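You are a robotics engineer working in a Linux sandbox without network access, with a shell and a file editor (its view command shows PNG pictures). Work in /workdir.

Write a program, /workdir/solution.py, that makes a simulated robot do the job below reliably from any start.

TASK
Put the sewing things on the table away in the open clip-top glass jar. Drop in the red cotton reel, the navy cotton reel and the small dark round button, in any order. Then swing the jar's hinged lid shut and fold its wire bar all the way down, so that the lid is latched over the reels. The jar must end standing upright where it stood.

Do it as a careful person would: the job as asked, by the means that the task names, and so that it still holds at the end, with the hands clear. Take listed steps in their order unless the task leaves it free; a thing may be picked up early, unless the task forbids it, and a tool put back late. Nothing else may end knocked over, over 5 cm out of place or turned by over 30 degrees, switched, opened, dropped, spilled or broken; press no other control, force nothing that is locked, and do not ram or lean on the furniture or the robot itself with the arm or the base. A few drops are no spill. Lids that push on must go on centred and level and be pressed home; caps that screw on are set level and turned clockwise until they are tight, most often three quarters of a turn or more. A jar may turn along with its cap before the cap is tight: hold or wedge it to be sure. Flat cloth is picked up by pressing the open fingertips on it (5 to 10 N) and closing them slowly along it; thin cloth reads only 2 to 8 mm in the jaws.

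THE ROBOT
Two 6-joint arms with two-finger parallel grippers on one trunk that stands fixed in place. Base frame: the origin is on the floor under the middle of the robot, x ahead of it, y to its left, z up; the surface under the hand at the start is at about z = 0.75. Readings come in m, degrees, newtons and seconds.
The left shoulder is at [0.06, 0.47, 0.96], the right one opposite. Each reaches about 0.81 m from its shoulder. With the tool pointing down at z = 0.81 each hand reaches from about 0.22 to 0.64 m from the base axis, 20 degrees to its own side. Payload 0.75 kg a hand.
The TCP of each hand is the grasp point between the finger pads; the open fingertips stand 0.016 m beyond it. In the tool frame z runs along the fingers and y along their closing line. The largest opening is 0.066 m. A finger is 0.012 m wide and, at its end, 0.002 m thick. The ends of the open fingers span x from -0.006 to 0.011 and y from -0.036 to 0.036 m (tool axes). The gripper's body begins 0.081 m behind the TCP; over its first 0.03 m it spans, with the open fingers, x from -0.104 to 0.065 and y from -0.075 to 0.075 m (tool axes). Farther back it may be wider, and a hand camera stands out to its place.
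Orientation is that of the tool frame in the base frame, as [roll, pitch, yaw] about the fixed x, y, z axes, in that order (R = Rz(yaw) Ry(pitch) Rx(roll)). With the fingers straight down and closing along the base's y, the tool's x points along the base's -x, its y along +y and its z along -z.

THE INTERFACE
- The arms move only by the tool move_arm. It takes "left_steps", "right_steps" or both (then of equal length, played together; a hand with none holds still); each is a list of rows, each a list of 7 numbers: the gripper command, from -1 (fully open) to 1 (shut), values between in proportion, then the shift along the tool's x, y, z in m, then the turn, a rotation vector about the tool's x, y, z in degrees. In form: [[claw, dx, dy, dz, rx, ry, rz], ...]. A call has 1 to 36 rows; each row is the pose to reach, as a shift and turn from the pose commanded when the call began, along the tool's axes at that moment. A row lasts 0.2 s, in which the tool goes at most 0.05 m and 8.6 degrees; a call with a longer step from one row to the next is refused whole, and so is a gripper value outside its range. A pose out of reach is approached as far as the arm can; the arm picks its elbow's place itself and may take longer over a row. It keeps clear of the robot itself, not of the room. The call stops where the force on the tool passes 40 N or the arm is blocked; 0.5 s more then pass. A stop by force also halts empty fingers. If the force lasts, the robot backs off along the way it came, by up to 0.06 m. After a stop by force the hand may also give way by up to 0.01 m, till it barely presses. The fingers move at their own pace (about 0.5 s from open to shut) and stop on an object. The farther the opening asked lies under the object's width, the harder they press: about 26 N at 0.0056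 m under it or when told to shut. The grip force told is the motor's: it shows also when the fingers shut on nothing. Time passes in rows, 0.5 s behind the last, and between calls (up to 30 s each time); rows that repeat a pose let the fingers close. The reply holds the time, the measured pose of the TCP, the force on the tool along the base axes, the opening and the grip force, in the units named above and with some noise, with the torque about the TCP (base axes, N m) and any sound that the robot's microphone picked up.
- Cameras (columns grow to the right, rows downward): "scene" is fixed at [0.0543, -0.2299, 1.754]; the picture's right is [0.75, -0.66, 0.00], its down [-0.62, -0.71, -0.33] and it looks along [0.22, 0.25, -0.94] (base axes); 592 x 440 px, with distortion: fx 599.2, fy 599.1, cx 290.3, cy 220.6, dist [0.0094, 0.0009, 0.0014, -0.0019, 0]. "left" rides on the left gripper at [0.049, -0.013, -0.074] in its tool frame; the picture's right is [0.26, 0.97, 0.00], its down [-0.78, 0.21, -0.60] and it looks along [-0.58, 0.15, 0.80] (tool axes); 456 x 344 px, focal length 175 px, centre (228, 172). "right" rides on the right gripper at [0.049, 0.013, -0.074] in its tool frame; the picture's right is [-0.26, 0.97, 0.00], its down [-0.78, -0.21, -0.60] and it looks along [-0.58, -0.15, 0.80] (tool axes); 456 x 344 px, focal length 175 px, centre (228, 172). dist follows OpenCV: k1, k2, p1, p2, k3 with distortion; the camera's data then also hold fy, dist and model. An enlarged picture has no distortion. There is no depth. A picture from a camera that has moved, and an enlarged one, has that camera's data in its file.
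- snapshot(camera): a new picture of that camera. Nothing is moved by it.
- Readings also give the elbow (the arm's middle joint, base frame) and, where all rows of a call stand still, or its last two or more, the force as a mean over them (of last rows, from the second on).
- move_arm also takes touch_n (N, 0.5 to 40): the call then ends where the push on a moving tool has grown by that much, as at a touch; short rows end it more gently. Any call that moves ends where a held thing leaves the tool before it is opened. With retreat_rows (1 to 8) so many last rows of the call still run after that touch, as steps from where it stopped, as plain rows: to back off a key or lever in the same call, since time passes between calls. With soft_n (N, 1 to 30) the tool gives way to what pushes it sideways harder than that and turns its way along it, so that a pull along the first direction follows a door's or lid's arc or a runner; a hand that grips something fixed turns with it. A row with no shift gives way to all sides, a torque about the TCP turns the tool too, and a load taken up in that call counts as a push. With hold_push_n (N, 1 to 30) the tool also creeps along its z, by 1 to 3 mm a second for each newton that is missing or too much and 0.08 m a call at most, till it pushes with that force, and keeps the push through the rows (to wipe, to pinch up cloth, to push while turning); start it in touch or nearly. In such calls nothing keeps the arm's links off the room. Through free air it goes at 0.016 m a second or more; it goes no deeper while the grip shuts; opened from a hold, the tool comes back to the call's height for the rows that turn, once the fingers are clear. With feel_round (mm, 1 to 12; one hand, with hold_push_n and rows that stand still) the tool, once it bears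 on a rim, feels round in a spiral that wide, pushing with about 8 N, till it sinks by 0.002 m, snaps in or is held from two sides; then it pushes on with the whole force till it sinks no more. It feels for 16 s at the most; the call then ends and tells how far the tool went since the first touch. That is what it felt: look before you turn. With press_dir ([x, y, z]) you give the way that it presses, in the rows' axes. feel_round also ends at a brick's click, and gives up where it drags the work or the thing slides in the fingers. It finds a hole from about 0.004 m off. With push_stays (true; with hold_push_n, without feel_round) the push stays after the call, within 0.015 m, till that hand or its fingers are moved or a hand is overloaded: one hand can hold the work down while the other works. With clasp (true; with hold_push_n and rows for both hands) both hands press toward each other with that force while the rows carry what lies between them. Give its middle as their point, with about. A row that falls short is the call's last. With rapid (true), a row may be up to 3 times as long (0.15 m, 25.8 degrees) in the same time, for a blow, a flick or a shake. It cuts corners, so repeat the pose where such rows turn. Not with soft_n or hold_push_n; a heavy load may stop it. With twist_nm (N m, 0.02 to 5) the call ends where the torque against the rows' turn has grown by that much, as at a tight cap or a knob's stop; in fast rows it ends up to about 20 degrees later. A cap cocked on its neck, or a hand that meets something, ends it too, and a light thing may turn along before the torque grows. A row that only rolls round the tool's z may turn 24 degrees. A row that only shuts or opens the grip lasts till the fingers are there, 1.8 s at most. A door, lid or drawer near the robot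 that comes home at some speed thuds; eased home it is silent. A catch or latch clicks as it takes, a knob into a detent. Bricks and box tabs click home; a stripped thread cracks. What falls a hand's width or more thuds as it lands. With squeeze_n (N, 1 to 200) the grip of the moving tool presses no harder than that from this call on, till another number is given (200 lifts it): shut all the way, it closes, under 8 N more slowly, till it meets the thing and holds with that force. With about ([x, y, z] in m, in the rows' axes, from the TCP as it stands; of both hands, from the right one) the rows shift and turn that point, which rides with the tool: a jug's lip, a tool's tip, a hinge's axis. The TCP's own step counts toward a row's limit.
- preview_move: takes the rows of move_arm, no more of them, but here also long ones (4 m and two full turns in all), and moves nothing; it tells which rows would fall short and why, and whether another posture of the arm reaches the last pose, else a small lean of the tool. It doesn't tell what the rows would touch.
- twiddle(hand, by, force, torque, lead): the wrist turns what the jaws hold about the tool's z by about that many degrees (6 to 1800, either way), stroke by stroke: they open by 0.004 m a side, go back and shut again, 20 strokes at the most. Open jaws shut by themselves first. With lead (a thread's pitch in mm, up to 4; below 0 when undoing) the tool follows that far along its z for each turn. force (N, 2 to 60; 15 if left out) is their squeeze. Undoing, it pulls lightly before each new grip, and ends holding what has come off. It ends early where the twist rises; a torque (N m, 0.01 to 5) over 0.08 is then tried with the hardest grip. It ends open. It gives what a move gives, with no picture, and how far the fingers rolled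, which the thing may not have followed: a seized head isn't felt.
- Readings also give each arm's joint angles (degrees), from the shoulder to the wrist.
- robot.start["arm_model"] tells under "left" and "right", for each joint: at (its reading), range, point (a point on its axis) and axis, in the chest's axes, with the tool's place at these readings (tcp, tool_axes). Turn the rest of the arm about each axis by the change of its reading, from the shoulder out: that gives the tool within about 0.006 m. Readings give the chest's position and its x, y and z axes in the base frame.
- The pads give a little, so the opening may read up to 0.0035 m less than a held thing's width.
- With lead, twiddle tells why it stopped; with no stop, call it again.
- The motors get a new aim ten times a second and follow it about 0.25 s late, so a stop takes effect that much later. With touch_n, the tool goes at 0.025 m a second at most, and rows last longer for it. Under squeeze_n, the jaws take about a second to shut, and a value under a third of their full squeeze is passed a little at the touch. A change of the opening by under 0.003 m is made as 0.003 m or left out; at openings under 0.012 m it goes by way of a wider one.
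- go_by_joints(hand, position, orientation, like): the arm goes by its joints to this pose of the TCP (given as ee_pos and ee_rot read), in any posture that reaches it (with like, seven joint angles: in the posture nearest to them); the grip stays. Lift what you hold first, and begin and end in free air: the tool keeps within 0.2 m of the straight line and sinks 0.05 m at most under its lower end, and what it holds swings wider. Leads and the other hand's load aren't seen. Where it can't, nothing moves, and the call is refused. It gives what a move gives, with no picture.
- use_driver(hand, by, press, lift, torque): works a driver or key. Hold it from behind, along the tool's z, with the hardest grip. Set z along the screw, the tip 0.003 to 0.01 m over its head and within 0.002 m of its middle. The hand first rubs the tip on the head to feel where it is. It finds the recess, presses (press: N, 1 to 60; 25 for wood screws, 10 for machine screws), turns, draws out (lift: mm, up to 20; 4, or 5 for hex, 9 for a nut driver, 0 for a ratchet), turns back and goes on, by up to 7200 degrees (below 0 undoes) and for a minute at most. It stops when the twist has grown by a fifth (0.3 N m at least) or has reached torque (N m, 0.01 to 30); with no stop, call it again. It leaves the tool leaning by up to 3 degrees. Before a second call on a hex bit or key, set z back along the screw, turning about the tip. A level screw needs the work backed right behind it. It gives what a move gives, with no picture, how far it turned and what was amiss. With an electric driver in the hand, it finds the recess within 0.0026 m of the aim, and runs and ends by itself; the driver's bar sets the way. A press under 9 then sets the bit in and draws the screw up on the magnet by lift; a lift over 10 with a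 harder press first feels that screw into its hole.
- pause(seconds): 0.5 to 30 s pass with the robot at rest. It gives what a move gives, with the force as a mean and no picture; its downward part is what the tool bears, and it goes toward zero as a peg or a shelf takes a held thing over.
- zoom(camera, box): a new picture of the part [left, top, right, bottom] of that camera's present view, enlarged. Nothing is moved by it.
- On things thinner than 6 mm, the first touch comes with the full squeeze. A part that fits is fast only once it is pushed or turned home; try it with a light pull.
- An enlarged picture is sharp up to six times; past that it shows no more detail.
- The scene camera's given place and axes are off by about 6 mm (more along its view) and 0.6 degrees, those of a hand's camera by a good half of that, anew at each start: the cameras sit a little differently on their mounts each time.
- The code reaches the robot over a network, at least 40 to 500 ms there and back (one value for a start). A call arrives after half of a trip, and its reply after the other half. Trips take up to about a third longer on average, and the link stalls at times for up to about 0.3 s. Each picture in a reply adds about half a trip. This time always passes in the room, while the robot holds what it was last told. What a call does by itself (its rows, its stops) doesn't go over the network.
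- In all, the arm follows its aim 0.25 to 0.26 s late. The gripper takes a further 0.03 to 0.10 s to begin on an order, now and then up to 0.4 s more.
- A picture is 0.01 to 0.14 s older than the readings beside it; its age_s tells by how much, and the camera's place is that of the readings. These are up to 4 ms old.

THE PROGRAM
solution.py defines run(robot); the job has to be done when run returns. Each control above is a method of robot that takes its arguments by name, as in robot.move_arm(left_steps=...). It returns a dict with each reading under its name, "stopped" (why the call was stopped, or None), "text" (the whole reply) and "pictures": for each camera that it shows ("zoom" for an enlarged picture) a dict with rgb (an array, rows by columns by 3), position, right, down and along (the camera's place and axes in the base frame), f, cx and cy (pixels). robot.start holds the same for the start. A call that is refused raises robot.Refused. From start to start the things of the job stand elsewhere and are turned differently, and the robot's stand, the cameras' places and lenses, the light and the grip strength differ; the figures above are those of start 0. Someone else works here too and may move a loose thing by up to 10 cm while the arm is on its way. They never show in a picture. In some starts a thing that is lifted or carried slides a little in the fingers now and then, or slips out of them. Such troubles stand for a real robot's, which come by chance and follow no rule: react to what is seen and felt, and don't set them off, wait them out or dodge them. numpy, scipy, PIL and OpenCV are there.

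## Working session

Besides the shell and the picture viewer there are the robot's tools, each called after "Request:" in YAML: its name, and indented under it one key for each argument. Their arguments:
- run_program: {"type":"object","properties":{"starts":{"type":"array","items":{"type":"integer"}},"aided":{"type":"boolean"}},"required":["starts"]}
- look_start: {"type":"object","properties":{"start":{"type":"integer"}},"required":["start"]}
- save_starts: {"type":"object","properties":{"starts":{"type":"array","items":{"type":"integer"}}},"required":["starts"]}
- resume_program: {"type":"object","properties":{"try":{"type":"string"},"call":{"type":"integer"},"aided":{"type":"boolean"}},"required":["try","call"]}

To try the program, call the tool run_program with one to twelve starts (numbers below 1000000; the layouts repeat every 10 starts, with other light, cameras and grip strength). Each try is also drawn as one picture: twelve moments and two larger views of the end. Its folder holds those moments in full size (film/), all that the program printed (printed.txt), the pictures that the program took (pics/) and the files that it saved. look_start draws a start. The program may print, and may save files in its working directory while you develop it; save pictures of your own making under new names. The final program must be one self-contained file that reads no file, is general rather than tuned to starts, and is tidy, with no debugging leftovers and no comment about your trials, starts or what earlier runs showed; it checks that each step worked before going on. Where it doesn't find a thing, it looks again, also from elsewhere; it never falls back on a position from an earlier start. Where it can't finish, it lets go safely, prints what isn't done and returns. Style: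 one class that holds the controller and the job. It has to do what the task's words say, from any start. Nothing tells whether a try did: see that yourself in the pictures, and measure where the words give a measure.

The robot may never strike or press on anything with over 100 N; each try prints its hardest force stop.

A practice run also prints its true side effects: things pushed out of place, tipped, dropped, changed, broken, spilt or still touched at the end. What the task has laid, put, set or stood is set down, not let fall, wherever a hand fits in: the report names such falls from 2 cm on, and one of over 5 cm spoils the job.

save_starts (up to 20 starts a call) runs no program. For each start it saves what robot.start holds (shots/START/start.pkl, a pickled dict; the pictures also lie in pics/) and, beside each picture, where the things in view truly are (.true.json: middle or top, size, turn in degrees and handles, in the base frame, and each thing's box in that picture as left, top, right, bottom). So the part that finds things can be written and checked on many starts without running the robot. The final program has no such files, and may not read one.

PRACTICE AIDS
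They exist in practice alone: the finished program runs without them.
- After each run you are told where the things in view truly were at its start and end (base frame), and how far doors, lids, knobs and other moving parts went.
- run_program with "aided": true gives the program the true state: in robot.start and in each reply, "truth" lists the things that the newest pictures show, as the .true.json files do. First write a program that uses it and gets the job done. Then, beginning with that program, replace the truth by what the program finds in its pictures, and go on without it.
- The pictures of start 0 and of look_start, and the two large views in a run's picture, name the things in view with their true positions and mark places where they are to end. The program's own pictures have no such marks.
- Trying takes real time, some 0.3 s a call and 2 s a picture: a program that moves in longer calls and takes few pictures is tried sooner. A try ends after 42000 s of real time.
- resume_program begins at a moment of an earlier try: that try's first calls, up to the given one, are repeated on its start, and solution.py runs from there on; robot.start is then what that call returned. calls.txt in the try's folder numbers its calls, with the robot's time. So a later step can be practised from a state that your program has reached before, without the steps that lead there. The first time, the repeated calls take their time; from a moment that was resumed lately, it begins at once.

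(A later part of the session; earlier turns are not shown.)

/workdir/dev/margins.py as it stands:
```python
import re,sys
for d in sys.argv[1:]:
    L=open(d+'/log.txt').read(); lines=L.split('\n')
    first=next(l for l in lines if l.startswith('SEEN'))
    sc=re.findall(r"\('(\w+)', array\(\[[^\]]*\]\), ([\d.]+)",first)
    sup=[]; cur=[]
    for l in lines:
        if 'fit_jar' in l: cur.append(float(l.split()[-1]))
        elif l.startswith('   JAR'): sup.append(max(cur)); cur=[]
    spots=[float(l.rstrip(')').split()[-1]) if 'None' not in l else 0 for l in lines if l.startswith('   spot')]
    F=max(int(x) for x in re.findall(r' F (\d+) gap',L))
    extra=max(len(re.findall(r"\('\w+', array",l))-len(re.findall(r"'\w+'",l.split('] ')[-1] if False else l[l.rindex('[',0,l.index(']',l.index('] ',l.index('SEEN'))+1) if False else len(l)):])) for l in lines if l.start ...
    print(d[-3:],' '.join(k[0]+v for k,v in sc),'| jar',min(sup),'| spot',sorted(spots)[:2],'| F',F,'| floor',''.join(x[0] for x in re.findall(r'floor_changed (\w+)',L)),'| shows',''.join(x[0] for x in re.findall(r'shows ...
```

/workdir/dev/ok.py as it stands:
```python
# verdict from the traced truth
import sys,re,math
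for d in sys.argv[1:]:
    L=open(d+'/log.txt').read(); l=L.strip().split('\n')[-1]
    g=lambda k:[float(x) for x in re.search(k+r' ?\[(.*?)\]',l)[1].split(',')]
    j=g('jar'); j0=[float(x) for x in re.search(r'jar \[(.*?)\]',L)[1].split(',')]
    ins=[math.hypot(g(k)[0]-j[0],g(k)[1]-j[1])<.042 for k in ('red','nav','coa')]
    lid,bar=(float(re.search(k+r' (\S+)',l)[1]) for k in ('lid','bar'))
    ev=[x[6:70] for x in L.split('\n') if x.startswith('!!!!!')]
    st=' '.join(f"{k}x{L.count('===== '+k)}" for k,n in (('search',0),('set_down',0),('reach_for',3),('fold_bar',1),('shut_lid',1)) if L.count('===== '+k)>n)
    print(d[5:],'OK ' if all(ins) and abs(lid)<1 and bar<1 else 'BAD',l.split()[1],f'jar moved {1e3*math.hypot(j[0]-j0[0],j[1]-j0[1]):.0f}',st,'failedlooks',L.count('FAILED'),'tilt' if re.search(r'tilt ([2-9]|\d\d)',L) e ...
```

Request:
run_program:
  starts: [120,121,122,123,124,125,126,127,128,129]
  aided: true

```text
start 120: the program ran to its end; ended at 446 s after 246 calls; force stops 0; side effects: none; picture: runs/031_start120/film.png
truly, at the start (base frame, m): red cotton reel middle [0.404, 0.036, 0.767], turned 158.0 degrees; empty preserving jar middle [0.277, -0.022, 0.82], turned -139.0 degrees; navy cotton reel middle [0.412, -0.271, 0.767], turned -37.0 degrees; coat button middle [0.356, -0.221, 0.752], turned -113.0 degrees; empty preserving jar lid middle [0.328, -0.082, 0.932], turned to 115.0 degrees (shut 0.0, open 115.0); empty preserving jar clip middle [0.231, 0.032, 0.888], turned to 110.0 degrees (shut 0.0, open 110.0); coffee mill crank middle [0.6, 0.107, 0.944], turned to -0.0 degrees (shut 0.0, open 360.0); sponge middle [0.43, 0.25, 0.766]; hand coffee mill middle [0.6, 0.05, 0.833], turned 0.0 degrees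; coffee mill drawer middle [0.6, 0.025, 0.792], turned 0.0 degrees
truly, at the end (base frame, m): red cotton reel middle [0.271, -0.007, 0.772], turned 25.0 degrees; empty preserving jar middle [0.277, -0.022, 0.82], turned -139.0 degrees; navy cotton reel middle [0.294, -0.038, 0.769], turned -131.0 degrees; empty preserving jar lid middle [0.277, -0.023, 0.899], turned to -0.0 degrees (shut 0.0, open 115.0); empty preserving jar clip middle [0.242, 0.018, 0.858], turned to 0.2 degrees (shut 0.0, open 110.0); sponge middle [0.43, 0.25, 0.766]
truly, parts that move: empty preserving jar lid turns from 0 (shut) to 115 (open) degrees: 115 at the start, -0 to 115 on the way, -0 at the end; empty preserving jar clip turns from 0 (shut) to 110 (open) degrees: 110 at the start, 0.2 to 110 on the way, 0.2 at the end; coffee mill crank turns from 0 (shut) to 360 (open) degrees: -0 at the start, -0 to -0 on the way, -0 at the end; nutcracker lever turns from 0 (shut) to 85 (open) degrees: 85 at the start, 85 to 85 on the way, 85 at the end
Setback: the reel isn't where it was seen.

start 121: the program ran to its end; ended at 362 s after 226 calls; force stops 0; side effects: none; picture: runs/031_start121/film.png
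truly, at the start (base frame, m): red cotton reel middle [0.451, 0.134, 0.767], turned 7.0 degrees; empty preserving jar middle [0.362, 0.001, 0.82], turned 36.0 degrees; navy cotton reel middle [0.441, -0.121, 0.767], turned -107.0 degrees; coat button middle [0.256, -0.166, 0.752], turned -126.0 degrees; empty preserving jar lid middle [0.316, 0.065, 0.932], turned to 115.0 degrees (shut 0.0, open 115.0); empty preserving jar clip middle [0.404, -0.056, 0.888], turned to 110.0 degrees (shut 0.0, open 110.0); coffee mill crank middle [0.65, 0.157, 0.944], turned to -0.0 degrees (shut 0.0, open 360.0); sponge middle [0.48, 0.3, 0.766]
truly, at the end (base frame, m): red cotton reel middle [0.357, 0.011, 0.771], turned 45.0 degrees; empty preserving jar middle [0.362, 0.001, 0.82], turned 36.0 degrees; navy cotton reel middle [0.349, -0.023, 0.769], turned 61.0 degrees; empty preserving jar lid middle [0.362, 0.001, 0.899], turned to -0.0 degrees (shut 0.0, open 115.0); empty preserving jar clip middle [0.394, -0.043, 0.858], turned to 0.2 degrees (shut 0.0, open 110.0); sponge middle [0.48, 0.3, 0.766]
truly, parts that move: empty preserving jar lid turns from 0 (shut) to 115 (open) degrees: 115 at the start, -0 to 115 on the way, -0 at the end; empty preserving jar clip turns from 0 (shut) to 110 (open) degrees: 110 at the start, 0.2 to 110 on the way, 0.2 at the end; coffee mill crank turns from 0 (shut) to 360 (open) degrees: -0 at the start, -0 to -0 on the way, -0 at the end; nutcracker lever turns from 0 (shut) to 85 (open) degrees: 85 at the start, 85 to 85 on the way, 85 at the end

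start 122: the program ran to its end; ended at 354 s after 228 calls; force stops 0; side effects: none; picture: runs/031_start122/film.png
truly, at the start (base frame, m): red cotton reel middle [0.375, 0.072, 0.767], turned 37.0 degrees; empty preserving jar middle [0.41, -0.04, 0.82], turned 126.0 degrees; navy cotton reel middle [0.233, -0.171, 0.767], turned 139.0 degrees; coat button middle [0.41, -0.166, 0.752], turned 159.0 degrees; empty preserving jar lid middle [0.346, -0.087, 0.932], turned to 115.0 degrees (shut 0.0, open 115.0); empty preserving jar clip middle [0.467, 0.002, 0.888], turned to 110.0 degrees (shut 0.0, open 110.0); coffee mill crank middle [0.6, 0.107, 0.944], turned to -0.0 degrees (shut 0.0, open 360.0); sponge middle [0.43, 0.25, 0.766]; hand coffee mill middle [0.6, 0.05, 0.833], turned 0.0 degrees; coffee mill drawer middle [0.6, 0.025, 0.792], turned 0.0 degrees
truly, at the end (base frame, m): red cotton reel middle [0.399, -0.064, 0.769], turned -113.0 degrees; empty preserving jar middle [0.409, -0.04, 0.82], turned 126.0 degrees; navy cotton reel middle [0.41, -0.017, 0.771], turned -169.0 degrees; coat button middle [0.419, -0.039, 0.757], turned -140.0 degrees; empty preserving jar lid middle [0.409, -0.04, 0.899], turned to -0.0 degrees (shut 0.0, open 115.0); empty preserving jar clip middle [0.453, -0.008, 0.858], turned to 0.2 degrees (shut 0.0, open 110.0); sponge middle [0.43, 0.25, 0.766]
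truly, parts that move: empty preserving jar lid turns from 0 (shut) to 115 (open) degrees: 115 at the start, -0 to 115 on the way, -0 at the end; empty preserving jar clip turns from 0 (shut) to 110 (open) degrees: 110 at the start, 0.2 to 110 on the way, 0.2 at the end; coffee mill crank turns from 0 (shut) to 360 (open) degrees: -0 at the start, -0 to -0 on the way, -0 at the end; nutcracker lever turns from 0 (shut) to 85 (open) degrees: 85 at the start, 85 to 85 on the way, 85 at the end

start 123: the program ran to its end; ended at 385 s after 259 calls; force stops 0; side effects: none; picture: runs/031_start123/film.png
truly, at the start (base frame, m): red cotton reel middle [0.488, 0.147, 0.767], turned -35.0 degrees; empty preserving jar middle [0.41, -0.008, 0.82], turned 76.0 degrees; navy cotton reel middle [0.586, -0.204, 0.767], turned -148.0 degrees; coat button middle [0.272, -0.028, 0.752], turned 87.0 degrees; empty preserving jar lid middle [0.334, 0.011, 0.932], turned to 115.0 degrees (shut 0.0, open 115.0); empty preserving jar clip middle [0.479, -0.025, 0.888], turned to 110.0 degrees (shut 0.0, open 110.0); sponge middle [0.53, 0.3, 0.766]
truly, at the end (base frame, m): empty preserving jar middle [0.41, -0.008, 0.82], turned 76.0 degrees; empty preserving jar lid middle [0.41, -0.008, 0.899], turned to -0.0 degrees (shut 0.0, open 115.0); empty preserving jar clip middle [0.462, -0.021, 0.858], turned to 0.2 degrees (shut 0.0, open 110.0); sponge middle [0.53, 0.3, 0.766]
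truly, parts that move: empty preserving jar lid turns from 0 (shut) to 115 (open) degrees: 115 at the start, -0 to 115 on the way, -0 at the end; empty preserving jar clip turns from 0 (shut) to 110 (open) degrees: 110 at the start, 0.2 to 110 on the way, 0.2 at the end; coffee mill crank turns from 0 (shut) to 360 (open) degrees: -0 at the start, -0 to -0 on the way, -0 at the end
Setback: the reel isn't where it was seen.

start 124: the program ran to its end; ended at 376 s after 234 calls; force stops 0; side effects: none; picture: runs/031_start124/film.png
truly, at the start (base frame, m): red cotton reel middle [0.213, 0.151, 0.767], turned 43.0 degrees; empty preserving jar middle [0.374, -0.011, 0.82], turned 54.0 degrees; navy cotton reel middle [0.409, -0.224, 0.767], turned 48.0 degrees; coat button middle [0.242, 0.067, 0.752], turned 150.0 degrees; empty preserving jar lid middle [0.31, 0.035, 0.932], turned to 115.0 degrees (shut 0.0, open 115.0); empty preserving jar clip middle [0.431, -0.052, 0.888], turned to 110.0 degrees (shut 0.0, open 110.0); coffee mill crank middle [0.6, 0.157, 0.944], turned to -0.0 degrees (shut 0.0, open 360.0); sponge middle [0.43, 0.3, 0.766]; hand coffee mill middle [0.6, 0.1, 0.833], turned 0.0 degrees; coffee mill drawer middle [0.6, 0.075, 0.792], turned 0.0 degrees
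truly, at the end (base frame, m): red cotton reel middle [0.373, -0.029, 0.769], turned 164.0 degrees; empty preserving jar middle [0.374, -0.011, 0.82], turned 54.0 degrees; navy cotton reel middle [0.376, 0.007, 0.772], turned -25.0 degrees; coat button middle [0.342, -0.016, 0.757], turned -36.0 degrees; empty preserving jar lid middle [0.374, -0.011, 0.899], turned to -0.0 degrees (shut 0.0, open 115.0); empty preserving jar clip middle [0.418, -0.042, 0.858], turned to 0.2 degrees (shut 0.0, open 110.0); sponge middle [0.43, 0.3, 0.766]
truly, parts that move: empty preserving jar lid turns from 0 (shut) to 115 (open) degrees: 115 at the start, -0 to 115 on the way, -0 at the end; empty preserving jar clip turns from 0 (shut) to 110 (open) degrees: 110 at the start, 0.2 to 110 on the way, 0.2 at the end; coffee mill crank turns from 0 (shut) to 360 (open) degrees: -0 at the start, -0 to -0 on the way, -0 at the end; nutcracker lever turns from 0 (shut) to 85 (open) degrees: 85 at the start, 85 to 85 on the way, 85 at the end

start 125: the program ran to its end; ended at 349 s after 232 calls; force stops 0; side effects: none; picture: runs/031_start125/film.png
truly, at the start (base frame, m): red cotton reel middle [0.295, 0.155, 0.767], turned -57.0 degrees; empty preserving jar middle [0.416, 0.146, 0.82], turned 7.0 degrees; navy cotton reel middle [0.295, -0.146, 0.767], turned -115.0 degrees; coat button middle [0.279, 0.046, 0.752], turned -102.0 degrees; empty preserving jar lid middle [0.406, 0.224, 0.932], turned to 115.0 degrees (shut 0.0, open 115.0); empty preserving jar clip middle [0.425, 0.076, 0.888], turned to 110.0 degrees (shut 0.0, open 110.0); coffee mill crank middle [0.6, 0.157, 0.944], turned to -0.0 degrees (shut 0.0, open 360.0);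 sponge middle [0.43, 0.3, 0.766]; walnut middle [0.578, 0.312, 0.769], turned -120.0 degrees; walnut middle [0.6, 0.275, 0.769], turned 0.0 degrees; walnut dish middle [0.6, 0.3, 0.768], turned -90.0 degrees; walnut middle [0.622, 0.313, 0.769], turned 120.0 degrees; hand coffee mill middle [0.6, 0.1, 0.833], turned 0.0 degrees; coffee mill drawer middle [0.6, 0.075, 0.792], turned 0.0 degrees
truly, at the end (base frame, m): red cotton reel middle [0.437, 0.141, 0.774], turned 11.0 degrees; empty preserving jar middle [0.415, 0.146, 0.82], turned 9.0 degrees; navy cotton reel middle [0.395, 0.152, 0.771], turned 69.0 degrees; coat button middle [0.412, 0.142, 0.757], turned -99.0 degrees; empty preserving jar lid middle [0.415, 0.146, 0.899], turned to -0.0 degrees (shut 0.0, open 115.0); empty preserving jar clip middle [0.423, 0.093, 0.858], turned to 0.2 degrees (shut 0.0, open 110.0); sponge middle [0.43, 0.3, 0.766]; coffee mill crank middle [0.6, 0.157, 0.944], turned to -0.0 degrees (shut 0.0, open 360.0)
truly, parts that move: empty preserving jar lid turns from 0 (shut) to 115 (open) degrees: 115 at the start, -0 to 115 on the way, -0 at the end; empty preserving jar clip turns from 0 (shut) to 110 (open) degrees: 110 at the start, 0.2 to 110 on the way, 0.2 at the end; coffee mill crank turns from 0 (shut) to 360 (open) degrees: -0 at the start, -0 to -0 on the way, -0 at the end; nutcracker lever turns from 0 (shut) to 85 (open) degrees: 85 at the start, 85 to 85 on the way, 85 at the end

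start 126: the program ran to its end; ended at 350 s after 230 calls; force stops 0; side effects: none; picture: runs/031_start126/film.png
truly, at the start (base frame, m): red cotton reel middle [0.308, 0.298, 0.767], turned 30.0 degrees; empty preserving jar middle [0.315, 0.174, 0.82], turned 144.0 degrees; navy cotton reel middle [0.314, -0.084, 0.767], turned -171.0 degrees; coat button middle [0.308, 0.051, 0.752], turned 39.0 degrees; empty preserving jar lid middle [0.269, 0.11, 0.932], turned to 115.0 degrees (shut 0.0, open 115.0); empty preserving jar clip middle [0.356, 0.232, 0.888], turned to 110.0 degrees (shut 0.0, open 110.0); sponge middle [0.43, 0.35, 0.766]; coffee mill crank middle [0.6, 0.207, 0.944], turned to -0.0 degrees (shut 0.0, open 360.0); walnut middle [0.578, 0.362, 0.769], turned -120.0 degrees; walnut middle [0.6, 0.325, 0.769], turned 0.0 degrees; walnut dish middle [0.6, 0.35, 0.768], turned -90.0 degrees; walnut middle [0.622, 0.363, 0.769], turned 120.0 degrees; hand coffee mill middle [0.6, 0.15, 0.833], turned 0.0 degrees
truly, at the end (base frame, m): red cotton reel middle [0.323, 0.157, 0.772], turned -78.0 degrees; empty preserving jar middle [0.315, 0.173, 0.82], turned 144.0 degrees; navy cotton reel middle [0.331, 0.19, 0.769], turned -168.0 degrees; coat button middle [0.299, 0.171, 0.757], turned -83.0 degrees; empty preserving jar lid middle [0.315, 0.173, 0.899], turned to -0.0 degrees (shut 0.0, open 115.0); empty preserving jar clip middle [0.346, 0.217, 0.858], turned to 0.2 degrees (shut 0.0, open 110.0); sponge middle [0.43, 0.35, 0.766]; coffee mill crank middle [0.6, 0.207, 0.944], turned to -0.0 degrees (shut 0.0, open 360.0); walnut middle [0.578, 0.362, 0.769], turned -120.0 degrees
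truly, parts that move: empty preserving jar lid turns from 0 (shut) to 115 (open) degrees: 115 at the start, -0 to 115 on the way, -0 at the end; empty preserving jar clip turns from 0 (shut) to 110 (open) degrees: 110 at the start, 0.2 to 110 on the way, 0.2 at the end; coffee mill crank turns from 0 (shut) to 360 (open) degrees: -0 at the start, -0 to -0 on the way, -0 at the end; nutcracker lever turns from 0 (shut) to 85 (open) degrees: 85 at the start, 85 to 85 on the way, 85 at the end

start 127: the program ran to its end; ended at 360 s after 275 calls; force stops 0; side effects: none; picture: runs/031_start127/film.png
truly, at the start (base frame, m): red cotton reel middle [0.31, 0.339, 0.767], turned 39.0 degrees; empty preserving jar middle [0.415, 0.153, 0.82], turned -154.0 degrees; navy cotton reel middle [0.355, -0.216, 0.767], turned 8.0 degrees; coat button middle [0.275, 0.137, 0.752], turned 100.0 degrees; empty preserving jar lid middle [0.449, 0.082, 0.932], turned to 115.0 degrees (shut 0.0, open 115.0); empty preserving jar clip middle [0.384, 0.217, 0.888], turned to 110.0 degrees (shut 0.0, open 110.0); coffee mill crank middle [0.6, 0.207, 0.944], turned to -0.0 degrees (shut 0.0, open 360.0); sponge middle [0.43, 0.35, 0.766]; walnut middle [0.578, 0.362, 0.769], turned -120.0 degrees; walnut middle [0.6, 0.325, 0.769], turned 0.0 degrees; walnut dish middle [0.6, 0.35, 0.768], turned -90.0 degrees; hand coffee mill middle [0.6, 0.15, 0.833], turned 0.0 degrees; walnut middle [0.622, 0.363, 0.769], turned 120.0 degrees; coffee mill drawer middle [0.6, 0.125, 0.792], turned 0.0 degrees
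truly, at the end (base frame, m): red cotton reel middle [0.418, 0.126, 0.776], turned -37.0 degrees; empty preserving jar middle [0.415, 0.152, 0.82], turned -154.0 degrees; navy cotton reel middle [0.409, 0.173, 0.769], turned -175.0 degrees; coat button middle [0.42, 0.144, 0.757], turned 54.0 degrees; empty preserving jar lid middle [0.415, 0.152, 0.899], turned to -0.0 degrees (shut 0.0, open 115.0); empty preserving jar clip middle [0.392, 0.2, 0.858], turned to -0.0 degrees (shut 0.0, open 110.0); sponge middle [0.43, 0.35, 0.766]; coffee mill crank middle [0.6, 0.207, 0.944], turned to -0.0 degrees (shut 0.0, open 360.0); walnut middle [0.578, 0.362, 0.769], turned -120.0 degrees
truly, parts that move: empty preserving jar lid turns from 0 (shut) to 115 (open) degrees: 115 at the start, -0 to 115 on the way, -0 at the end; empty preserving jar clip turns from 0 (shut) to 110 (open) degrees: 110 at the start, -0 to 110 on the way, -0 at the end; coffee mill crank turns from 0 (shut) to 360 (open) degrees: -0 at the start, -0 to -0 on the way, -0 at the end; nutcracker lever turns from 0 (shut) to 85 (open) degrees: 85 at the start, 85 to 85 on the way, 85 at the end
Setback: operands could not be broadcast together with shapes (121,120,3) (120,120,3) .

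start 128: the program ran to its end; ended at 368 s after 245 calls; force stops 0; side effects: none; picture: runs/031_start128/film.png
truly, at the start (base frame, m): red cotton reel middle [0.351, 0.202, 0.767], turned 69.0 degrees; empty preserving jar middle [0.322, 0.044, 0.82], turned -30.0 degrees; navy cotton reel middle [0.379, -0.145, 0.767], turned -4.0 degrees; coat button middle [0.443, -0.07, 0.752], turned 55.0 degrees; empty preserving jar lid middle [0.361, 0.113, 0.932], turned to 115.0 degrees (shut 0.0, open 115.0); empty preserving jar clip middle [0.287, -0.018, 0.888], turned to 110.0 degrees (shut 0.0, open 110.0); coffee mill crank middle [0.6, 0.157, 0.944], turned to -0.0 degrees (shut 0.0, open 360.0); sponge middle [0.43, 0.3, 0.766]; hand coffee mill middle [0.6, 0.1, 0.833], turned 0.0 degrees; coffee mill drawer middle [0.6, 0.075, 0.792], turned 0.0 degrees; walnut middle [0.578, 0.312, 0.769], turned -120.0 degrees; walnut middle [0.6, 0.275, 0.769], turned 0.0 degrees; walnut dish middle [0.6, 0.3, 0.768], turned -90.0 degrees
truly, at the end (base frame, m): red cotton reel middle [0.339, 0.029, 0.772], turned -39.0 degrees; empty preserving jar middle [0.322, 0.044, 0.82], turned -30.0 degrees; navy cotton reel middle [0.316, 0.059, 0.772], turned 33.0 degrees; empty preserving jar lid middle [0.322, 0.044, 0.899], turned to -0.0 degrees (shut 0.0, open 115.0); empty preserving jar clip middle [0.295, -0.003, 0.858], turned to -0.0 degrees (shut 0.0, open 110.0); sponge middle [0.43, 0.3, 0.766]; coffee mill crank middle [0.6, 0.157, 0.944], turned to -0.0 degrees (shut 0.0, open 360.0); walnut middle [0.578, 0.312, 0.769], turned -120.0 degrees
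truly, parts that move: empty preserving jar lid turns from 0 (shut) to 115 (open) degrees: 115 at the start, -0 to 115 on the way, -0 at the end; empty preserving jar clip turns from 0 (shut) to 110 (open) degrees: 110 at the start, -0 to 110 on the way, -0 at the end; coffee mill crank turns from 0 (shut) to 360 (open) degrees: -0 at the start, -0 to -0 on the way, -0 at the end; nutcracker lever turns from 0 (shut) to 85 (open) degrees: 85 at the start, 85 to 85 on the way, 85 at the end
Setback: the reel isn't where it was seen.

start 129: the program ran to its end; ended at 374 s after 228 calls; force stops 0; side effects: none; picture: runs/031_start129/film.png
truly, at the start (base frame, m): red cotton reel middle [0.328, 0.115, 0.767], turned -136.0 degrees; empty preserving jar middle [0.407, -0.004, 0.82], turned -81.0 degrees; navy cotton reel middle [0.503, -0.084, 0.767], turned -106.0 degrees; coat button middle [0.459, -0.153, 0.752], turned -11.0 degrees; empty preserving jar lid middle [0.485, 0.008, 0.932], turned to 115.0 degrees (shut 0.0, open 115.0); empty preserving jar clip middle [0.337, -0.015, 0.888], turned to 110.0 degrees (shut 0.0, open 110.0); coffee mill crank middle [0.65, 0.157, 0.944], turned to -0.0 degrees (shut 0.0, open 360.0); sponge middle [0.48, 0.3, 0.766]
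truly, at the end (base frame, m): red cotton reel middle [0.422, -0.019, 0.772], turned -25.0 degrees; empty preserving jar middle [0.408, -0.004, 0.82], turned -81.0 degrees; navy cotton reel middle [0.393, 0.014, 0.769], turned 128.0 degrees; coat button middle [0.435, 0.007, 0.757], turned -1.0 degrees; empty preserving jar lid middle [0.408, -0.004, 0.899], turned to -0.0 degrees (shut 0.0, open 115.0); empty preserving jar clip middle [0.354, -0.013, 0.858], turned to 0.2 degrees (shut 0.0, open 110.0); sponge middle [0.48, 0.3, 0.766]
truly, parts that move: empty preserving jar lid turns from 0 (shut) to 115 (open) degrees: 115 at the start, -0 to 115 on the way, -0 at the end; empty preserving jar clip turns from 0 (shut) to 110 (open) degrees: 110 at the start, 0.2 to 110 on the way, 0.2 at the end; coffee mill crank turns from 0 (shut) to 360 (open) degrees: -0 at the start, -0 to -0 on the way, -0 at the end; nutcracker lever turns from 0 (shut) to 85 (open) degrees: 85 at the start, 85 to 85 on the way, 85 at the end
```

```bash
cd /workdir; python dev/ok.py runs/031*; python dev/margins.py runs/031*; grep -n -A14 "ERROR" runs/031_start127/log.txt | cut -c1-200; sed -n 1,94p src/b_vision.py
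```

```text
031_start120 OK  246 jar moved 0 reach_forx4 failedlooks 0  ["reach_for the reel isn't where it was seen"]
031_start121 OK  226 jar moved 0  failedlooks 0  []
031_start122 OK  228 jar moved 1  failedlooks 0  []
031_start123 OK  259 jar moved 0 searchx1 reach_forx4 failedlooks 0  ["reach_for the reel isn't where it was seen"]
031_start124 OK  234 jar moved 0 searchx1 failedlooks 1  []
031_start125 OK  232 jar moved 1  failedlooks 0  []
031_start126 OK  230 jar moved 1  failedlooks 0  []
031_start127 OK  275 jar moved 1 set_downx1 reach_forx4 failedlooks 0  ['ERROR review Traceback (most recent call last):']
031_start128 OK  245 jar moved 0 searchx1 reach_forx4 failedlooks 0  ["reach_for the reel isn't where it was seen"]
031_start129 OK  228 jar moved 1  failedlooks 1  []
120 r0.72 b0.71 r0.7 | jar 0.59 | spot [0, 0.48] | F 30 | floor TTT | shows TTTTT | clicks 1 
121 r0.79 r0.78 b0.51 | jar 0.55 | spot [0.46, 0.57] | F 28 | floor TTT | shows TTTTT | clicks 1 
122 b0.82 r0.61 r0.56 | jar 0.57 | spot [0.53, 0.54] | F 26 | floor TTT | shows TTTTT | clicks 1 
123 r0.71 r0.69 | jar 0.6 | spot [0, 0.45] | F 33 | floor TTT | shows TTTTT | clicks 1 
124 r0.65 r0.62 | jar 0.54 | spot [0.38, 0.47] | F 25 | floor TTT | shows TTTTT | clicks 1 
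125 b0.75 r0.58 r0.57 | jar 0.61 | spot [0.48, 0.6] | F 32 | floor TTT | shows TTTTT | clicks 1 
126 r0.8 b0.76 r0.63 | jar 0.54 | spot [0.55, 0.6] | F 30 | floor TTT | shows TTTTT | clicks 1 
127 b0.78 r0.76 r0.75 | jar 0.56 | spot [0.54, 0.56] | F 33 | floor TFT | shows TTTTT | clicks 1 
128 r0.76 b0.73 r0.64 | jar 0.58 | spot [0, 0.45] | F 32 | floor TTT | shows TTTTT | clicks 1 
129 r0.76 r0.73 b0.65 | jar 0.52 | spot [0.57, 0.58] | F 30 | floor TTT | shows TTTTT | clicks 1 
148:!!!!! ERROR review Traceback (most recent call last):
149-  File "solution.py", line 1611, in f
150-    try: return getattr(Job, name)(s, *a, **k)
151-                ~~~~~~~~~~~~~~~~~~^^^^^^^^^^^^
152-  File "solution.py", line 1265, in review
153-    if sum([over_mouth, off_table, floor_changed(self.jar, before, self.jar_view)]) >= 2:
154-                                   ~~~~~~~~~~~~~^^^^^^^^^^^^^^^^^^^^^^^^^^^^^^^^^
155-  File "solution.py", line 1550, in floor_changed
156-    r = _floor_changed(*a); log('   floor_changed', r); return r
157-  File "solution.py", line 311, in floor_changed
158-    ratio = np.log(b / a)
159-                   ~~^~~
160-ValueError: operands could not be broadcast together with shapes (121,120,3) (120,120,3) 
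161-
162-===== review #112
# ---------------------------------------------------------------- pictures

def make_view(picture):
    """A picture with its camera: place p, axes R, focal length f and centre c. seen marks its usable pixels."""
    rgb = np.ascontiguousarray(picture["rgb"])
    axes = Rotation.from_matrix(np.c_[picture["right"], picture["down"], picture["along"]]).as_matrix()
    return SimpleNamespace(rgb=rgb, seen=np.ones(rgb.shape[:2], bool), p=np.array(picture["position"], float),
                           R=axes, f=float(picture["f"]), c=np.array([picture["cx"], picture["cy"]]) - 0.5)


def project(view, points):
    """The pixels at which a view shows these points."""
    d = (np.asarray(points) - view.p) @ view.R
    return view.c + view.f * d[..., :2] / np.maximum(d[..., 2:], 1e-3)


def on_level(view, pixels, z):
    """The points at that height which a view shows at these pixels."""
    rays = (np.asarray(pixels, float) - view.c) / view.f @ view.R[:, :2].T + view.R[:, 2]
    return view.p + rays * (z - view.p[2]) / rays[..., 2:]


def read(image, pixels):
    return map_coordinates(image, [pixels[..., 1], pixels[..., 0]], order=1)


def levelled(views, area=AREA, step=0.001, slant=3.0):
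    """Pictures from one place, joined and redrawn as if the camera looked straight down."""
    xs, ys = (np.arange(lo, hi, step) for lo, hi in zip(*area))
    ground = lattice(xs, ys, [TABLE]).reshape(len(xs), len(ys), 3)
    eye = views[0].p
    rgb, seen = np.zeros(ground.shape, np.uint8), np.zeros(ground.shape[:2], bool)
    steep = np.linalg.norm(ground - eye, axis=2) < slant * (eye[2] - TABLE)
    for view in views:
        uv = project(view, ground).astype(np.float32)
        new = steep & ~seen & (cv2.remap(view.seen.astype(np.float32), uv, None, cv2.INTER_LINEAR) > 0.99)
        rgb[new] = cv2.remap(view.rgb, uv, None, cv2.INTER_LINEAR)[new]
        seen |= new
    return SimpleNamespace(rgb=rgb, seen=seen, p=eye, R=np.c_[Y, X, -Z], f=(eye[2] - TABLE) / step,
                           c=(eye[1::-1] - area[0][::-1]) / step)


def lab(rgb):
    return cv2.cvtColor(rgb, cv2.COLOR_RGB2LAB).astype(np.float32)


def edge_field(view, blur, floor=5.0):
    """At each pixel the doubled angle of the colour gradient, as a vector of length 0 to 1."""
    smooth = cv2.GaussianBlur(lab(view.rgb), (0, 0), 0.8)
    gx, gy = cv2.Sobel(smooth, -1, 1, 0) / 8, cv2.Sobel(smooth, -1, 0, 1) / 8
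    tensor = np.dstack([(gx * gx - gy * gy).sum(2), (2 * gx * gy).sum(2), (gx * gx + gy * gy).sum(2)])
    tensor *= cv2.erode(view.seen.astype(np.uint8), np.ones((7, 7)))[..., None]
    return cv2.GaussianBlur(tensor[..., :2] / (tensor[..., 2:] + floor ** 2), (0, 0), blur)


def edge_support(view, field, starts, ends):
    """How well the picture's edges follow each short stretch of a model."""
    a, b = project(view, starts), project(view, ends)
    along, middle = unit(b - a + 1e-9), (a + b) / 2
    return (read(field[..., 0], middle) * (along[..., 1] ** 2 - along[..., 0] ** 2)
            - read(field[..., 1], middle) * 2 * along[..., 0] * along[..., 1])


def round_edges(field, radius):
    """For every pixel of a levelled view, how well a circle round it follows the edges."""
    n = int(radius) + 2
    dx, dy = np.meshgrid(*[np.arange(-n, n + 1, dtype=np.float32)] * 2)
    r = np.hypot(dx, dy) + 1e-6
    band = np.clip(1 - abs(r - radius), 0, 1).astype(np.float32)
    band /= band.sum() * r * r
    return cv2.filter2D(field[..., 0], -1, band * (dx * dx - dy * dy)) + cv2.filter2D(field[..., 1], -1, band * 2 * dx * dy)


def disc_mean(image, radius):
    disc = cv2.getStructuringElement(cv2.MORPH_ELLIPSE, (2 * int(radius) + 1,) * 2).astype(np.float32)
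    return cv2.filter2D(image.astype(np.float32), -1, disc / disc.sum())


def peaks(score, spacing, count, least):
    """The pixels of the highest local maxima."""
    rows, columns = np.nonzero((score == maximum_filter(score, int(spacing))) & (score > least))
    order = np.argsort(-score[rows, columns])[:count]
    return np.c_[columns, rows][order]


def climb(score, guess, steps):
    """The nearest maximum of a function, and its value."""
    guess, steps = np.asarray(guess, float), np.asarray(steps, float)
    simplex = np.r_[np.zeros((1, len(guess))), np.eye(len(guess))]
    best = minimize(lambda x: -score(guess + x * steps), simplex[0], method="Nelder-Mead",
                    options=dict(initial_simplex=simplex, xatol=0.03, fatol=1e-4))
    return guess + best.x * steps, -best.fun
```

```bash
cd /workdir && for d in runs/031*; do echo $d; grep -m8 -E "^#.* mv " $d/log.txt | sed -E 's/.*mv ([lr])[0-9]+ (\[[^]]*\]).* F ([0-9]+).*/\1\3/' | tr '\n' ' '; echo; grep FIXTURES $d/log.txt | sed 's/array//g' | cut -c1-260; done; grep -n "close_up" src/*.py
```

```text
runs/031_start120
l15 r15 l25 l10 l26 l24 l14 r27 
FIXTURES mill [([0.599, 0.047, 0.799]), ([0.599, 0.047, 0.828]), ([0.599, 0.085, 0.925]), ([0.599, 0.122, 0.944])] [('coffee m', [0.6, 0.107, 0.944]), ('hand cof', [0.6, 0.05, 0.833]), ('coffee m', [0.6, 0.025, 0.792])]
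FIXTURES dish [([0.6  , 0.244, 0.77 ])] [('walnut d', [0.6, 0.25, 0.768])]
FIXTURES green [([0.811, 0.147, 0.767]), ([0.431, 0.243, 0.767])] [('sponge', [0.43, 0.25, 0.766])]
runs/031_start121
l7 r11 l20 l7 l22 l21 l11 r23 
FIXTURES mill [([0.653, 0.105, 0.799]), ([0.653, 0.105, 0.828]), ([0.656, 0.142, 0.925]), ([0.66 , 0.18 , 0.944])] [('coffee m', [0.65, 0.157, 0.944]), ('hand cof', [0.65, 0.1, 0.833]), ('coffee m', [0.65, 0.075, 0.792])]
FIXTURES dish [([0.654, 0.304, 0.77 ])] [('walnut d', [0.65, 0.3, 0.768])]
FIXTURES green [([0.856, 0.239, 0.767]), ([0.485, 0.304, 0.767])] [('sponge', [0.48, 0.3, 0.766])]
runs/031_start122
l11 r13 l22 l8 l24 l22 l11 r23 
FIXTURES mill [] [('coffee m', [0.6, 0.107, 0.944]), ('hand cof', [0.6, 0.05, 0.833]), ('coffee m', [0.6, 0.025, 0.792])]
FIXTURES dish [([0.599, 0.253, 0.77 ])] [('walnut d', [0.6, 0.25, 0.768])]
FIXTURES green [([0.817, 0.15 , 0.767]), ([0.431, 0.253, 0.767])] [('sponge', [0.43, 0.25, 0.766])]
runs/031_start123
l8 r13 l25 l10 l24 l23 l13 r25 
FIXTURES mill [([0.701, 0.1  , 0.799]), ([0.701, 0.1  , 0.828]), ([0.708, 0.137, 0.925]), ([0.714, 0.174, 0.944])] [('coffee m', [0.7, 0.157, 0.944]), ('hand cof', [0.7, 0.1, 0.833]), ('coffee m', [0.7, 0.075, 0.792])]
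FIXTURES dish [([0.702, 0.301, 0.77 ])] [('walnut d', [0.7, 0.3, 0.768])]
FIXTURES green [([0.904, 0.217, 0.767]), ([0.531, 0.299, 0.767])] [('sponge', [0.53, 0.3, 0.766])]
runs/031_start124
l12 r7 l24 l8 l23 l23 l12 r23 
FIXTURES mill [([0.598, 0.101, 0.799]), ([0.598, 0.101, 0.828]), ([0.601, 0.138, 0.925]), ([0.605, 0.176, 0.944])] [('coffee m', [0.6, 0.157, 0.944]), ('hand cof', [0.6, 0.1, 0.833]), ('coffee m', [0.6, 0.075, 0.792])]
FIXTURES dish [([0.599, 0.299, 0.77 ])] [('walnut d', [0.6, 0.3, 0.768])]
FIXTURES green [([0.815, 0.193, 0.767]), ([0.43 , 0.296, 0.767])] [('sponge', [0.43, 0.3, 0.766])]
runs/031_start125
l13 r12 l24 l8 l24 l24 l12 l5 
FIXTURES mill [([0.602, 0.104, 0.799]), ([0.602, 0.104, 0.828]), ([0.605, 0.141, 0.925]), ([0.609, 0.179, 0.944])] [('coffee m', [0.6, 0.157, 0.944]), ('hand cof', [0.6, 0.1, 0.833]), ('coffee m', [0.6, 0.075, 0.792])]
FIXTURES dish [([0.606, 0.304, 0.77 ])] [('walnut d', [0.6, 0.3, 0.768])]
FIXTURES green [([0.884, 0.382, 0.767]), ([0.821, 0.2  , 0.767]), ([0.434, 0.306, 0.767])] [('sponge', [0.43, 0.3, 0.766])]
runs/031_start126
l14 r13 l26 l10 l24 l20 l14 r24 
FIXTURES mill [([0.6  , 0.149, 0.799]), ([0.6  , 0.149, 0.828]), ([0.6  , 0.187, 0.925]), ([0.6  , 0.224, 0.944])] [('coffee m', [0.6, 0.207, 0.944]), ('hand cof', [0.6, 0.15, 0.833]), ('coffee m', [0.6, 0.125, 0.792])]
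FIXTURES dish [([0.604, 0.348, 0.77 ])] [('walnut d', [0.6, 0.35, 0.768])]
FIXTURES green [([0.859, 0.263, 0.767]), ([0.433, 0.348, 0.767])] [('sponge', [0.43, 0.35, 0.766])]
runs/031_start127
l11 r14 l22 l8 l24 l21 l12 r27 
FIXTURES mill [([0.6  , 0.156, 0.799]), ([0.6  , 0.156, 0.828]), ([0.6  , 0.193, 0.925]), ([0.6  , 0.231, 0.944])] [('coffee m', [0.6, 0.207, 0.944]), ('hand cof', [0.6, 0.15, 0.833]), ('coffee m', [0.6, 0.125, 0.792])]
FIXTURES dish [([0.601, 0.354, 0.77 ])] [('walnut d', [0.6, 0.35, 0.768])]
FIXTURES green [([0.82 , 0.264, 0.767]), ([0.431, 0.353, 0.767])] [('sponge', [0.43, 0.35, 0.766])]
runs/031_start128
l14 r13 l25 l21 l26 l25 l14 r25 
FIXTURES mill [([0.599, 0.104, 0.799]), ([0.599, 0.104, 0.828]), ([0.602, 0.141, 0.925]), ([0.606, 0.179, 0.944])] [('coffee m', [0.6, 0.157, 0.944]), ('hand cof', [0.6, 0.1, 0.833]), ('coffee m', [0.6, 0.075, 0.792])]
FIXTURES dish [([0.599, 0.305, 0.77 ])] [('walnut d', [0.6, 0.3, 0.768])]
FIXTURES green [([0.798, 0.117, 0.767]), ([0.815, 0.302, 0.767]), ([0.757, 0.085, 0.767]), ([0.428, 0.303, 0.767])] [('sponge', [0.43, 0.3, 0.766])]
runs/031_start129
l14 r12 l23 l9 l9 l24 l13 l6 
FIXTURES mill [([0.638, 0.107, 0.799]), ([0.638, 0.107, 0.828]), ([0.645, 0.144, 0.925]), ([0.651, 0.181, 0.944])] [('coffee m', [0.65, 0.157, 0.944]), ('hand cof', [0.65, 0.1, 0.833]), ('coffee m', [0.65, 0.075, 0.792])]
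FIXTURES dish [([0.642, 0.301, 0.77 ])] [('walnut d', [0.65, 0.3, 0.768])]
FIXTURES green [([0.853, 0.237, 0.767]), ([0.808, 0.083, 0.767]), ([0.474, 0.301, 0.767])] [('sponge', [0.48, 0.3, 0.766])]
src/b2_things.py:85:    return next((seen for seen in find_things(close_up(view, thing.place, 0.06), 0.2)
src/b2_things.py:89:def close_up(view, place, half):
src/b4_fixtures.py:5:    tops = [close_up(view, np.array([0.55, 0.0, z]), 0.43) for view in views]
src/b_vision.py:227:    a, b = (cv2.GaussianBlur(close_up(view, floor, 0.06).rgb.astype(np.float32) + 10, (0, 0), 1.5) for view in (before, after))
```

```bash
cd /workdir && cat src/b2_things.py src/b3_hand.py; cat dev/t29.py | head -40
```

```text
# ---------------------------------------------------------------- finding the sewing things

def wooden(rgb):
    """The bare ends of a reel."""
    pale = np.clip((rgb[..., 0] - 200.0) / 55, 0, 1)
    return tint(rgb, 0.78 + 0.06 * pale, 0.50 + 0.08 * pale, (0.10, 0.11)) * np.clip((rgb[..., 0] - 50.0) / 40, 0, 1)


def dark_brown(rgb):
    """The button."""
    return tint(rgb, 0.74, 0.52, (0.16, 0.20)) * np.clip((170.0 - rgb[..., 0]) / 40, 0, 1)


def red_or_navy(rgb):
    """The thread on a reel."""
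    shades = np.maximum(tint(rgb, 0.40, 0.34, (0.12, 0.10)), tint(rgb, 1.12, 1.38, (0.16, 0.25)))
    return shades * np.clip((190.0 - rgb[..., 0] - rgb[..., 1] / 2) / 30 + 1, 0, 1)


# Radius, height, colour of the top, and whether that is paler (1) or darker (-1) than the cloth.
KINDS = {"reel": (REEL_RADIUS, REEL_HEIGHT, wooden, 1), "button": (BUTTON_RADIUS, BUTTON_HEIGHT, dark_brown, -1)}


def make_thing(kind, place, score, axis=Z):
    """A reel or the button, with the place of its middle."""
    radius, height = KINDS[kind][:2]
    return SimpleNamespace(kind=kind, place=np.array(place), score=float(score), axis=axis, radius=radius, height=height)


def find_discs(top, kind):
    """Things of this kind that stand in a levelled view, by the size, colour and brightness of their round tops."""
    radius, height, colour, paler = KINDS[kind]
    r = 0.97 * radius * top.f / (top.p[2] - TABLE - height)
    rim = round_edges(edge_field(top, 0.08 * r), r)
    bright = top.rgb.max(2)
    around = (9 * disc_mean(bright, 1.8 * r) - 4 * disc_mean(bright, 1.2 * r)) / 5
    contrast = np.clip(0.5 + paler * (disc_mean(bright, 0.75 * r) / np.maximum(around, 1) - 0.83) / 0.25, 0, 1)
    score = np.maximum(rim, 0) * disc_mean(colour(top.rgb) * top.seen, 0.75 * r) * contrast
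    return [make_thing(kind, on_level(top, at, TABLE + height) - height / 2 * Z, score[at[1], at[0]])
            for at in peaks(score, 2 * r, 8, 0.1)]


def find_lying_reels(top):
    """Reels on their sides in a levelled view, by the thread between their wooden ends."""
    level = TABLE + REEL_RADIUS
    scale = top.f / (top.p[2] - level)
    field, thread, wood = edge_field(top, 0.001 * scale), red_or_navy(top.rgb) * top.seen, wooden(top.rgb) * top.seen

    def score(reels):
        middle = reels[..., None, :] * [1, 1, 0] + level * Z
        axis = turn(Z, reels[..., None, 2]) @ X
        side = unit(np.cross(axis, top.p - middle))

        def surface(radius, along, around):
            along, around = lattice(along, np.radians(around)).T[..., None]
            return middle + along * axis + radius * (np.sin(around) * side + np.cos(around) * np.cross(side, axis))

        def share(image, points):
            return read(image, project(top, points)).mean(-1)

        arcs = np.arange(-75, 60, 25)
        ends = [share(wood, surface(REEL_RADIUS, [along], [-50, -25, 0, 25, 50])) for along in (-0.015, 0.015)]
        edges = edge_support(top, field, *(surface(REEL_RADIUS, [-0.017, -0.013, 0.013, 0.017], arcs + step) for step in (0, 25)))
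        waist = share(thread, surface(0.0123, [-0.008, 0, 0.008], [-50, -25, 0, 25, 50]))
        return 1.5 * waist * np.sqrt(ends[0] * ends[1] * np.maximum(edges.mean(-1), 0))

    found = []
    likely = disc_mean(thread, 0.009 * scale) * np.sqrt(np.maximum(disc_mean(wood, 0.022 * scale), 0))
    for pixel in peaks(likely, 0.02 * scale, 20, 0.1):
        x, y, _ = on_level(top, pixel, level)
        reels = [x, y, 0] + lattice(*[np.arange(-0.009, 0.0091, 0.0015)] * 2, np.arange(0, 180, 10))
        (x, y, yaw), best = climb(score, reels[score(reels).argmax()], [0.001, 0.001, 4])
        found.append(make_thing("reel", [x, y, level], best, turn(Z, yaw) @ X))
    return found


def find_things(top, least=0.3):
    """The reels and buttons in a levelled view, the likeliest first."""
    found = find_discs(top, "reel") + find_lying_reels(top) + find_discs(top, "button")
    return sorted((thing for thing in found if thing.score > least), key=lambda thing: -thing.score)


def spot(view, thing):
    """The thing as a close view shows it near its place, or None."""
    return next((seen for seen in find_things(close_up(view, thing.place, 0.06), 0.2)
                 if seen.kind == thing.kind and np.linalg.norm(seen.place - thing.place) < 0.035), None)


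def close_up(view, place, half):
    """A levelled view of what lies within so far of a place, at a millimetre a pixel there."""
    middle = on_level(view, project(view, place), TABLE)[:2]
    size = (view.p[2] - TABLE) / (view.p[2] - place[2])
    return levelled([view], np.array([middle - half * size, middle + half * size]), 0.001 * size)


# ---------------------------------------------------------------- finding the hand

def without_fingers(shot, gap):
    """Leave out of a view in the tool's frame what the fingers cover."""
    points = finger_points(gap)
    seen = np.ones(shot.seen.shape, np.uint8)
    for side in (1, -1):
        finger = points[(side * points[:, 1] >= 0) & (points[:, 2] > -0.06)]
        cv2.fillConvexPoly(seen, cv2.convexHull(np.round(project(shot, finger)).astype(np.int32)), 0)
    return changed(shot, seen=cv2.erode(seen, np.ones((7, 7))) > 0)


def cloth_matches(cloth, view, scale, half, reach):
    """Patches of the cloth's pattern found in both: their places on the table, and in the view."""
    top = levelled([view], slant=2.6)
    usable = cv2.erode((top.seen & cloth.seen)[::scale, ::scale].astype(np.uint8), np.ones((2 * half + 1,) * 2), borderValue=0)
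    mine, known = (cv2.resize(lab(v.rgb) * np.float32([0.5, 1, 1]), None, fx=1 / scale, fy=1 / scale,
                              interpolation=cv2.INTER_AREA) for v in (top, cloth))
    stride = max(half // 2 + 1, int(np.sqrt(usable.sum() / 450)))
    pairs = []
    for i, j in stride * np.argwhere(usable[::stride, ::stride]):
        patch = mine[i - half:i + half + 1, j - half:j + half + 1]
        if patch.std((0, 1)).sum() < 5:
            continue
        i0, j0 = max(0, i - half - reach), max(0, j - half - reach)
        fit = cv2.matchTemplate(known[i0:i + half + reach + 1, j0:j + half + reach + 1], patch, cv2.TM_CCOEFF_NORMED)
        m, n = np.unravel_index(fit.argmax(), fit.shape)
        if fit[m, n] < 0.7 or not (0 < m < fit.shape[0] - 1 and 0 < n < fit.shape[1] - 1):
            continue
        w = fit[m - 1:m + 2, n - 1:n + 2]
        slope = np.array([w[1, 2] - w[1, 0], w[2, 1] - w[0, 1]]) / 2
        cross = (w[2, 2] + w[0, 0] - w[0, 2] - w[2, 0]) / 4
        bend = np.array([[w[1, 2] + w[1, 0] - 2 * w[1, 1], cross], [cross, w[2, 1] + w[0, 1] - 2 * w[1, 1]]])
        sharp, flat = np.linalg.eigvalsh(bend)
        if flat < 0.12 * sharp:
            pairs.append([np.array([j0 + half + n, i0 + half + m]) - np.clip(np.linalg.solve(bend, slope), -1, 1), (j, i)])
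    pixels = np.reshape(pairs, (-1, 2, 2)) * scale + (scale - 1) / 2
    return on_level(cloth, pixels[:, 0], TABLE), project(view, on_level(top, pixels[:, 1], TABLE))


def locate(cloth, camera, known, doubt):
    """Weigh what a hand's picture shows of the cloth against the known errors of its arm and their covariance.

    camera gives the view at any errors. Returns both anew, or as they were if the picture shows too little.
    """
    trust = np.linalg.cholesky(np.linalg.inv(doubt)).T
    height = camera(known).p[2] - TABLE
    half = int(np.clip(40 * height, 6, 11))
    errors = known
    for scale, size, reach, blur in ((3, half, int(8 + 50 * height), 0.004), (2, half, 7, 0.0015), (1, half + 6, 4, 0.0005)):
        view = camera(errors)
        places, pixels = cloth_matches(cloth, view, scale, size, reach)
        spread = np.hypot(0.3, blur * view.f / np.linalg.norm(places - view.p, axis=1, keepdims=True))

        def miss(errors):
            return (project(camera(errors), places) - pixels) / spread

        def costs(errors, slack):
            misses = miss(errors).ravel() / slack
            return np.r_[0.5 * np.sign(misses) * np.sqrt(np.log1p(misses ** 2)), trust @ (errors - known)]

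        for slack in (4, 1):
            fit = least_squares(costs, errors, x_scale=ERROR_DRIFT, ftol=1e-4, args=(slack,))
            errors = fit.x
    agree = np.linalg.norm(miss(errors), axis=1) < 2
    if agree.sum() < max(15, len(agree) / 2):
        return known, doubt
    return errors, np.linalg.inv(fit.jac.T @ fit.jac)


def mount_error(views):
    """How far the hand camera sits from its given place, from the open fingers' outline.

    The views' cameras are given in the tool's frame. Returns the shift and how well the outline fits.
    """
    bright = np.max([np.clip((2.0 * v.rgb.max(2) - v.rgb.min(2) - 40) / 130, 0, 1) for v in views], 0)
    finger = np.array([[0.0128, 0.0565, -0.02], [0.0078, 0.033, 0.016], [-0.0022, 0.033, 0.016], [-0.0152, 0.0366, -0.02]])
    starts, ends = np.concatenate([stretches(finger, 12), stretches((finger * [1, -1, 1])[::-1], 12)], 1)
    outward = unit(project(views[0], ends) - project(views[0], starts))[:, ::-1] * [-1, 1]

    def contrast(shift, width):
        pixels = project(views[0], (starts + ends) / 2 - shift[..., None, :])
        return (read(bright, pixels + width * outward) - read(bright, pixels - width * outward)).mean(-1)

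    shifts = lattice(*[np.arange(-0.012, 0.0121, 0.0015)] * 3)
    return climb(lambda shift: contrast(shift, 1.5), shifts[contrast(shifts, 3).argmax()], [0.001] * 3)


exec(open('dev/load.py').read())
_peaks=peaks
def peaks(score,*a):
    p=_peaks(score,60,2,0); print('      ',[round(float(score[y,x]),2) for x,y in p],end=''); return _peaks(score,*a)
for run in sorted(glob.glob('runs/019*')):
    d=pickle.load(open(f'{run}/views.pkl','rb'))
    T=d['views'][-1][-1]; off=np.r_[d['maps'][0][3][:2]-d['maps'][0][2]['empty preserving jar']['centre'][:2],0]
    views=[d['cloth']]+[x[2] for x in d['views']]
    print(run[-2:],open(run+'/log.txt').read().count('FAILED'),end=''); t=time.time()
    M=find_mill(views); D=find_dish(views); G=find_green_things(views)
    e=lambda s,n:((s.centre[:2]-off[:2]-T[n]['centre'][:2])*1000).round()
    print(' mill',e(M[1],'hand coffee mill'),f'yaw {heading(M[0].axes[:,0]):.0f} crank {heading(M[3].centre-M[1].centre):.0f} dish',D and e(D[0],'walnut dish'),[(e(g,'sponge'),g.half[:2]) for g in G],f'{time.time()-t:.1f}s')
```

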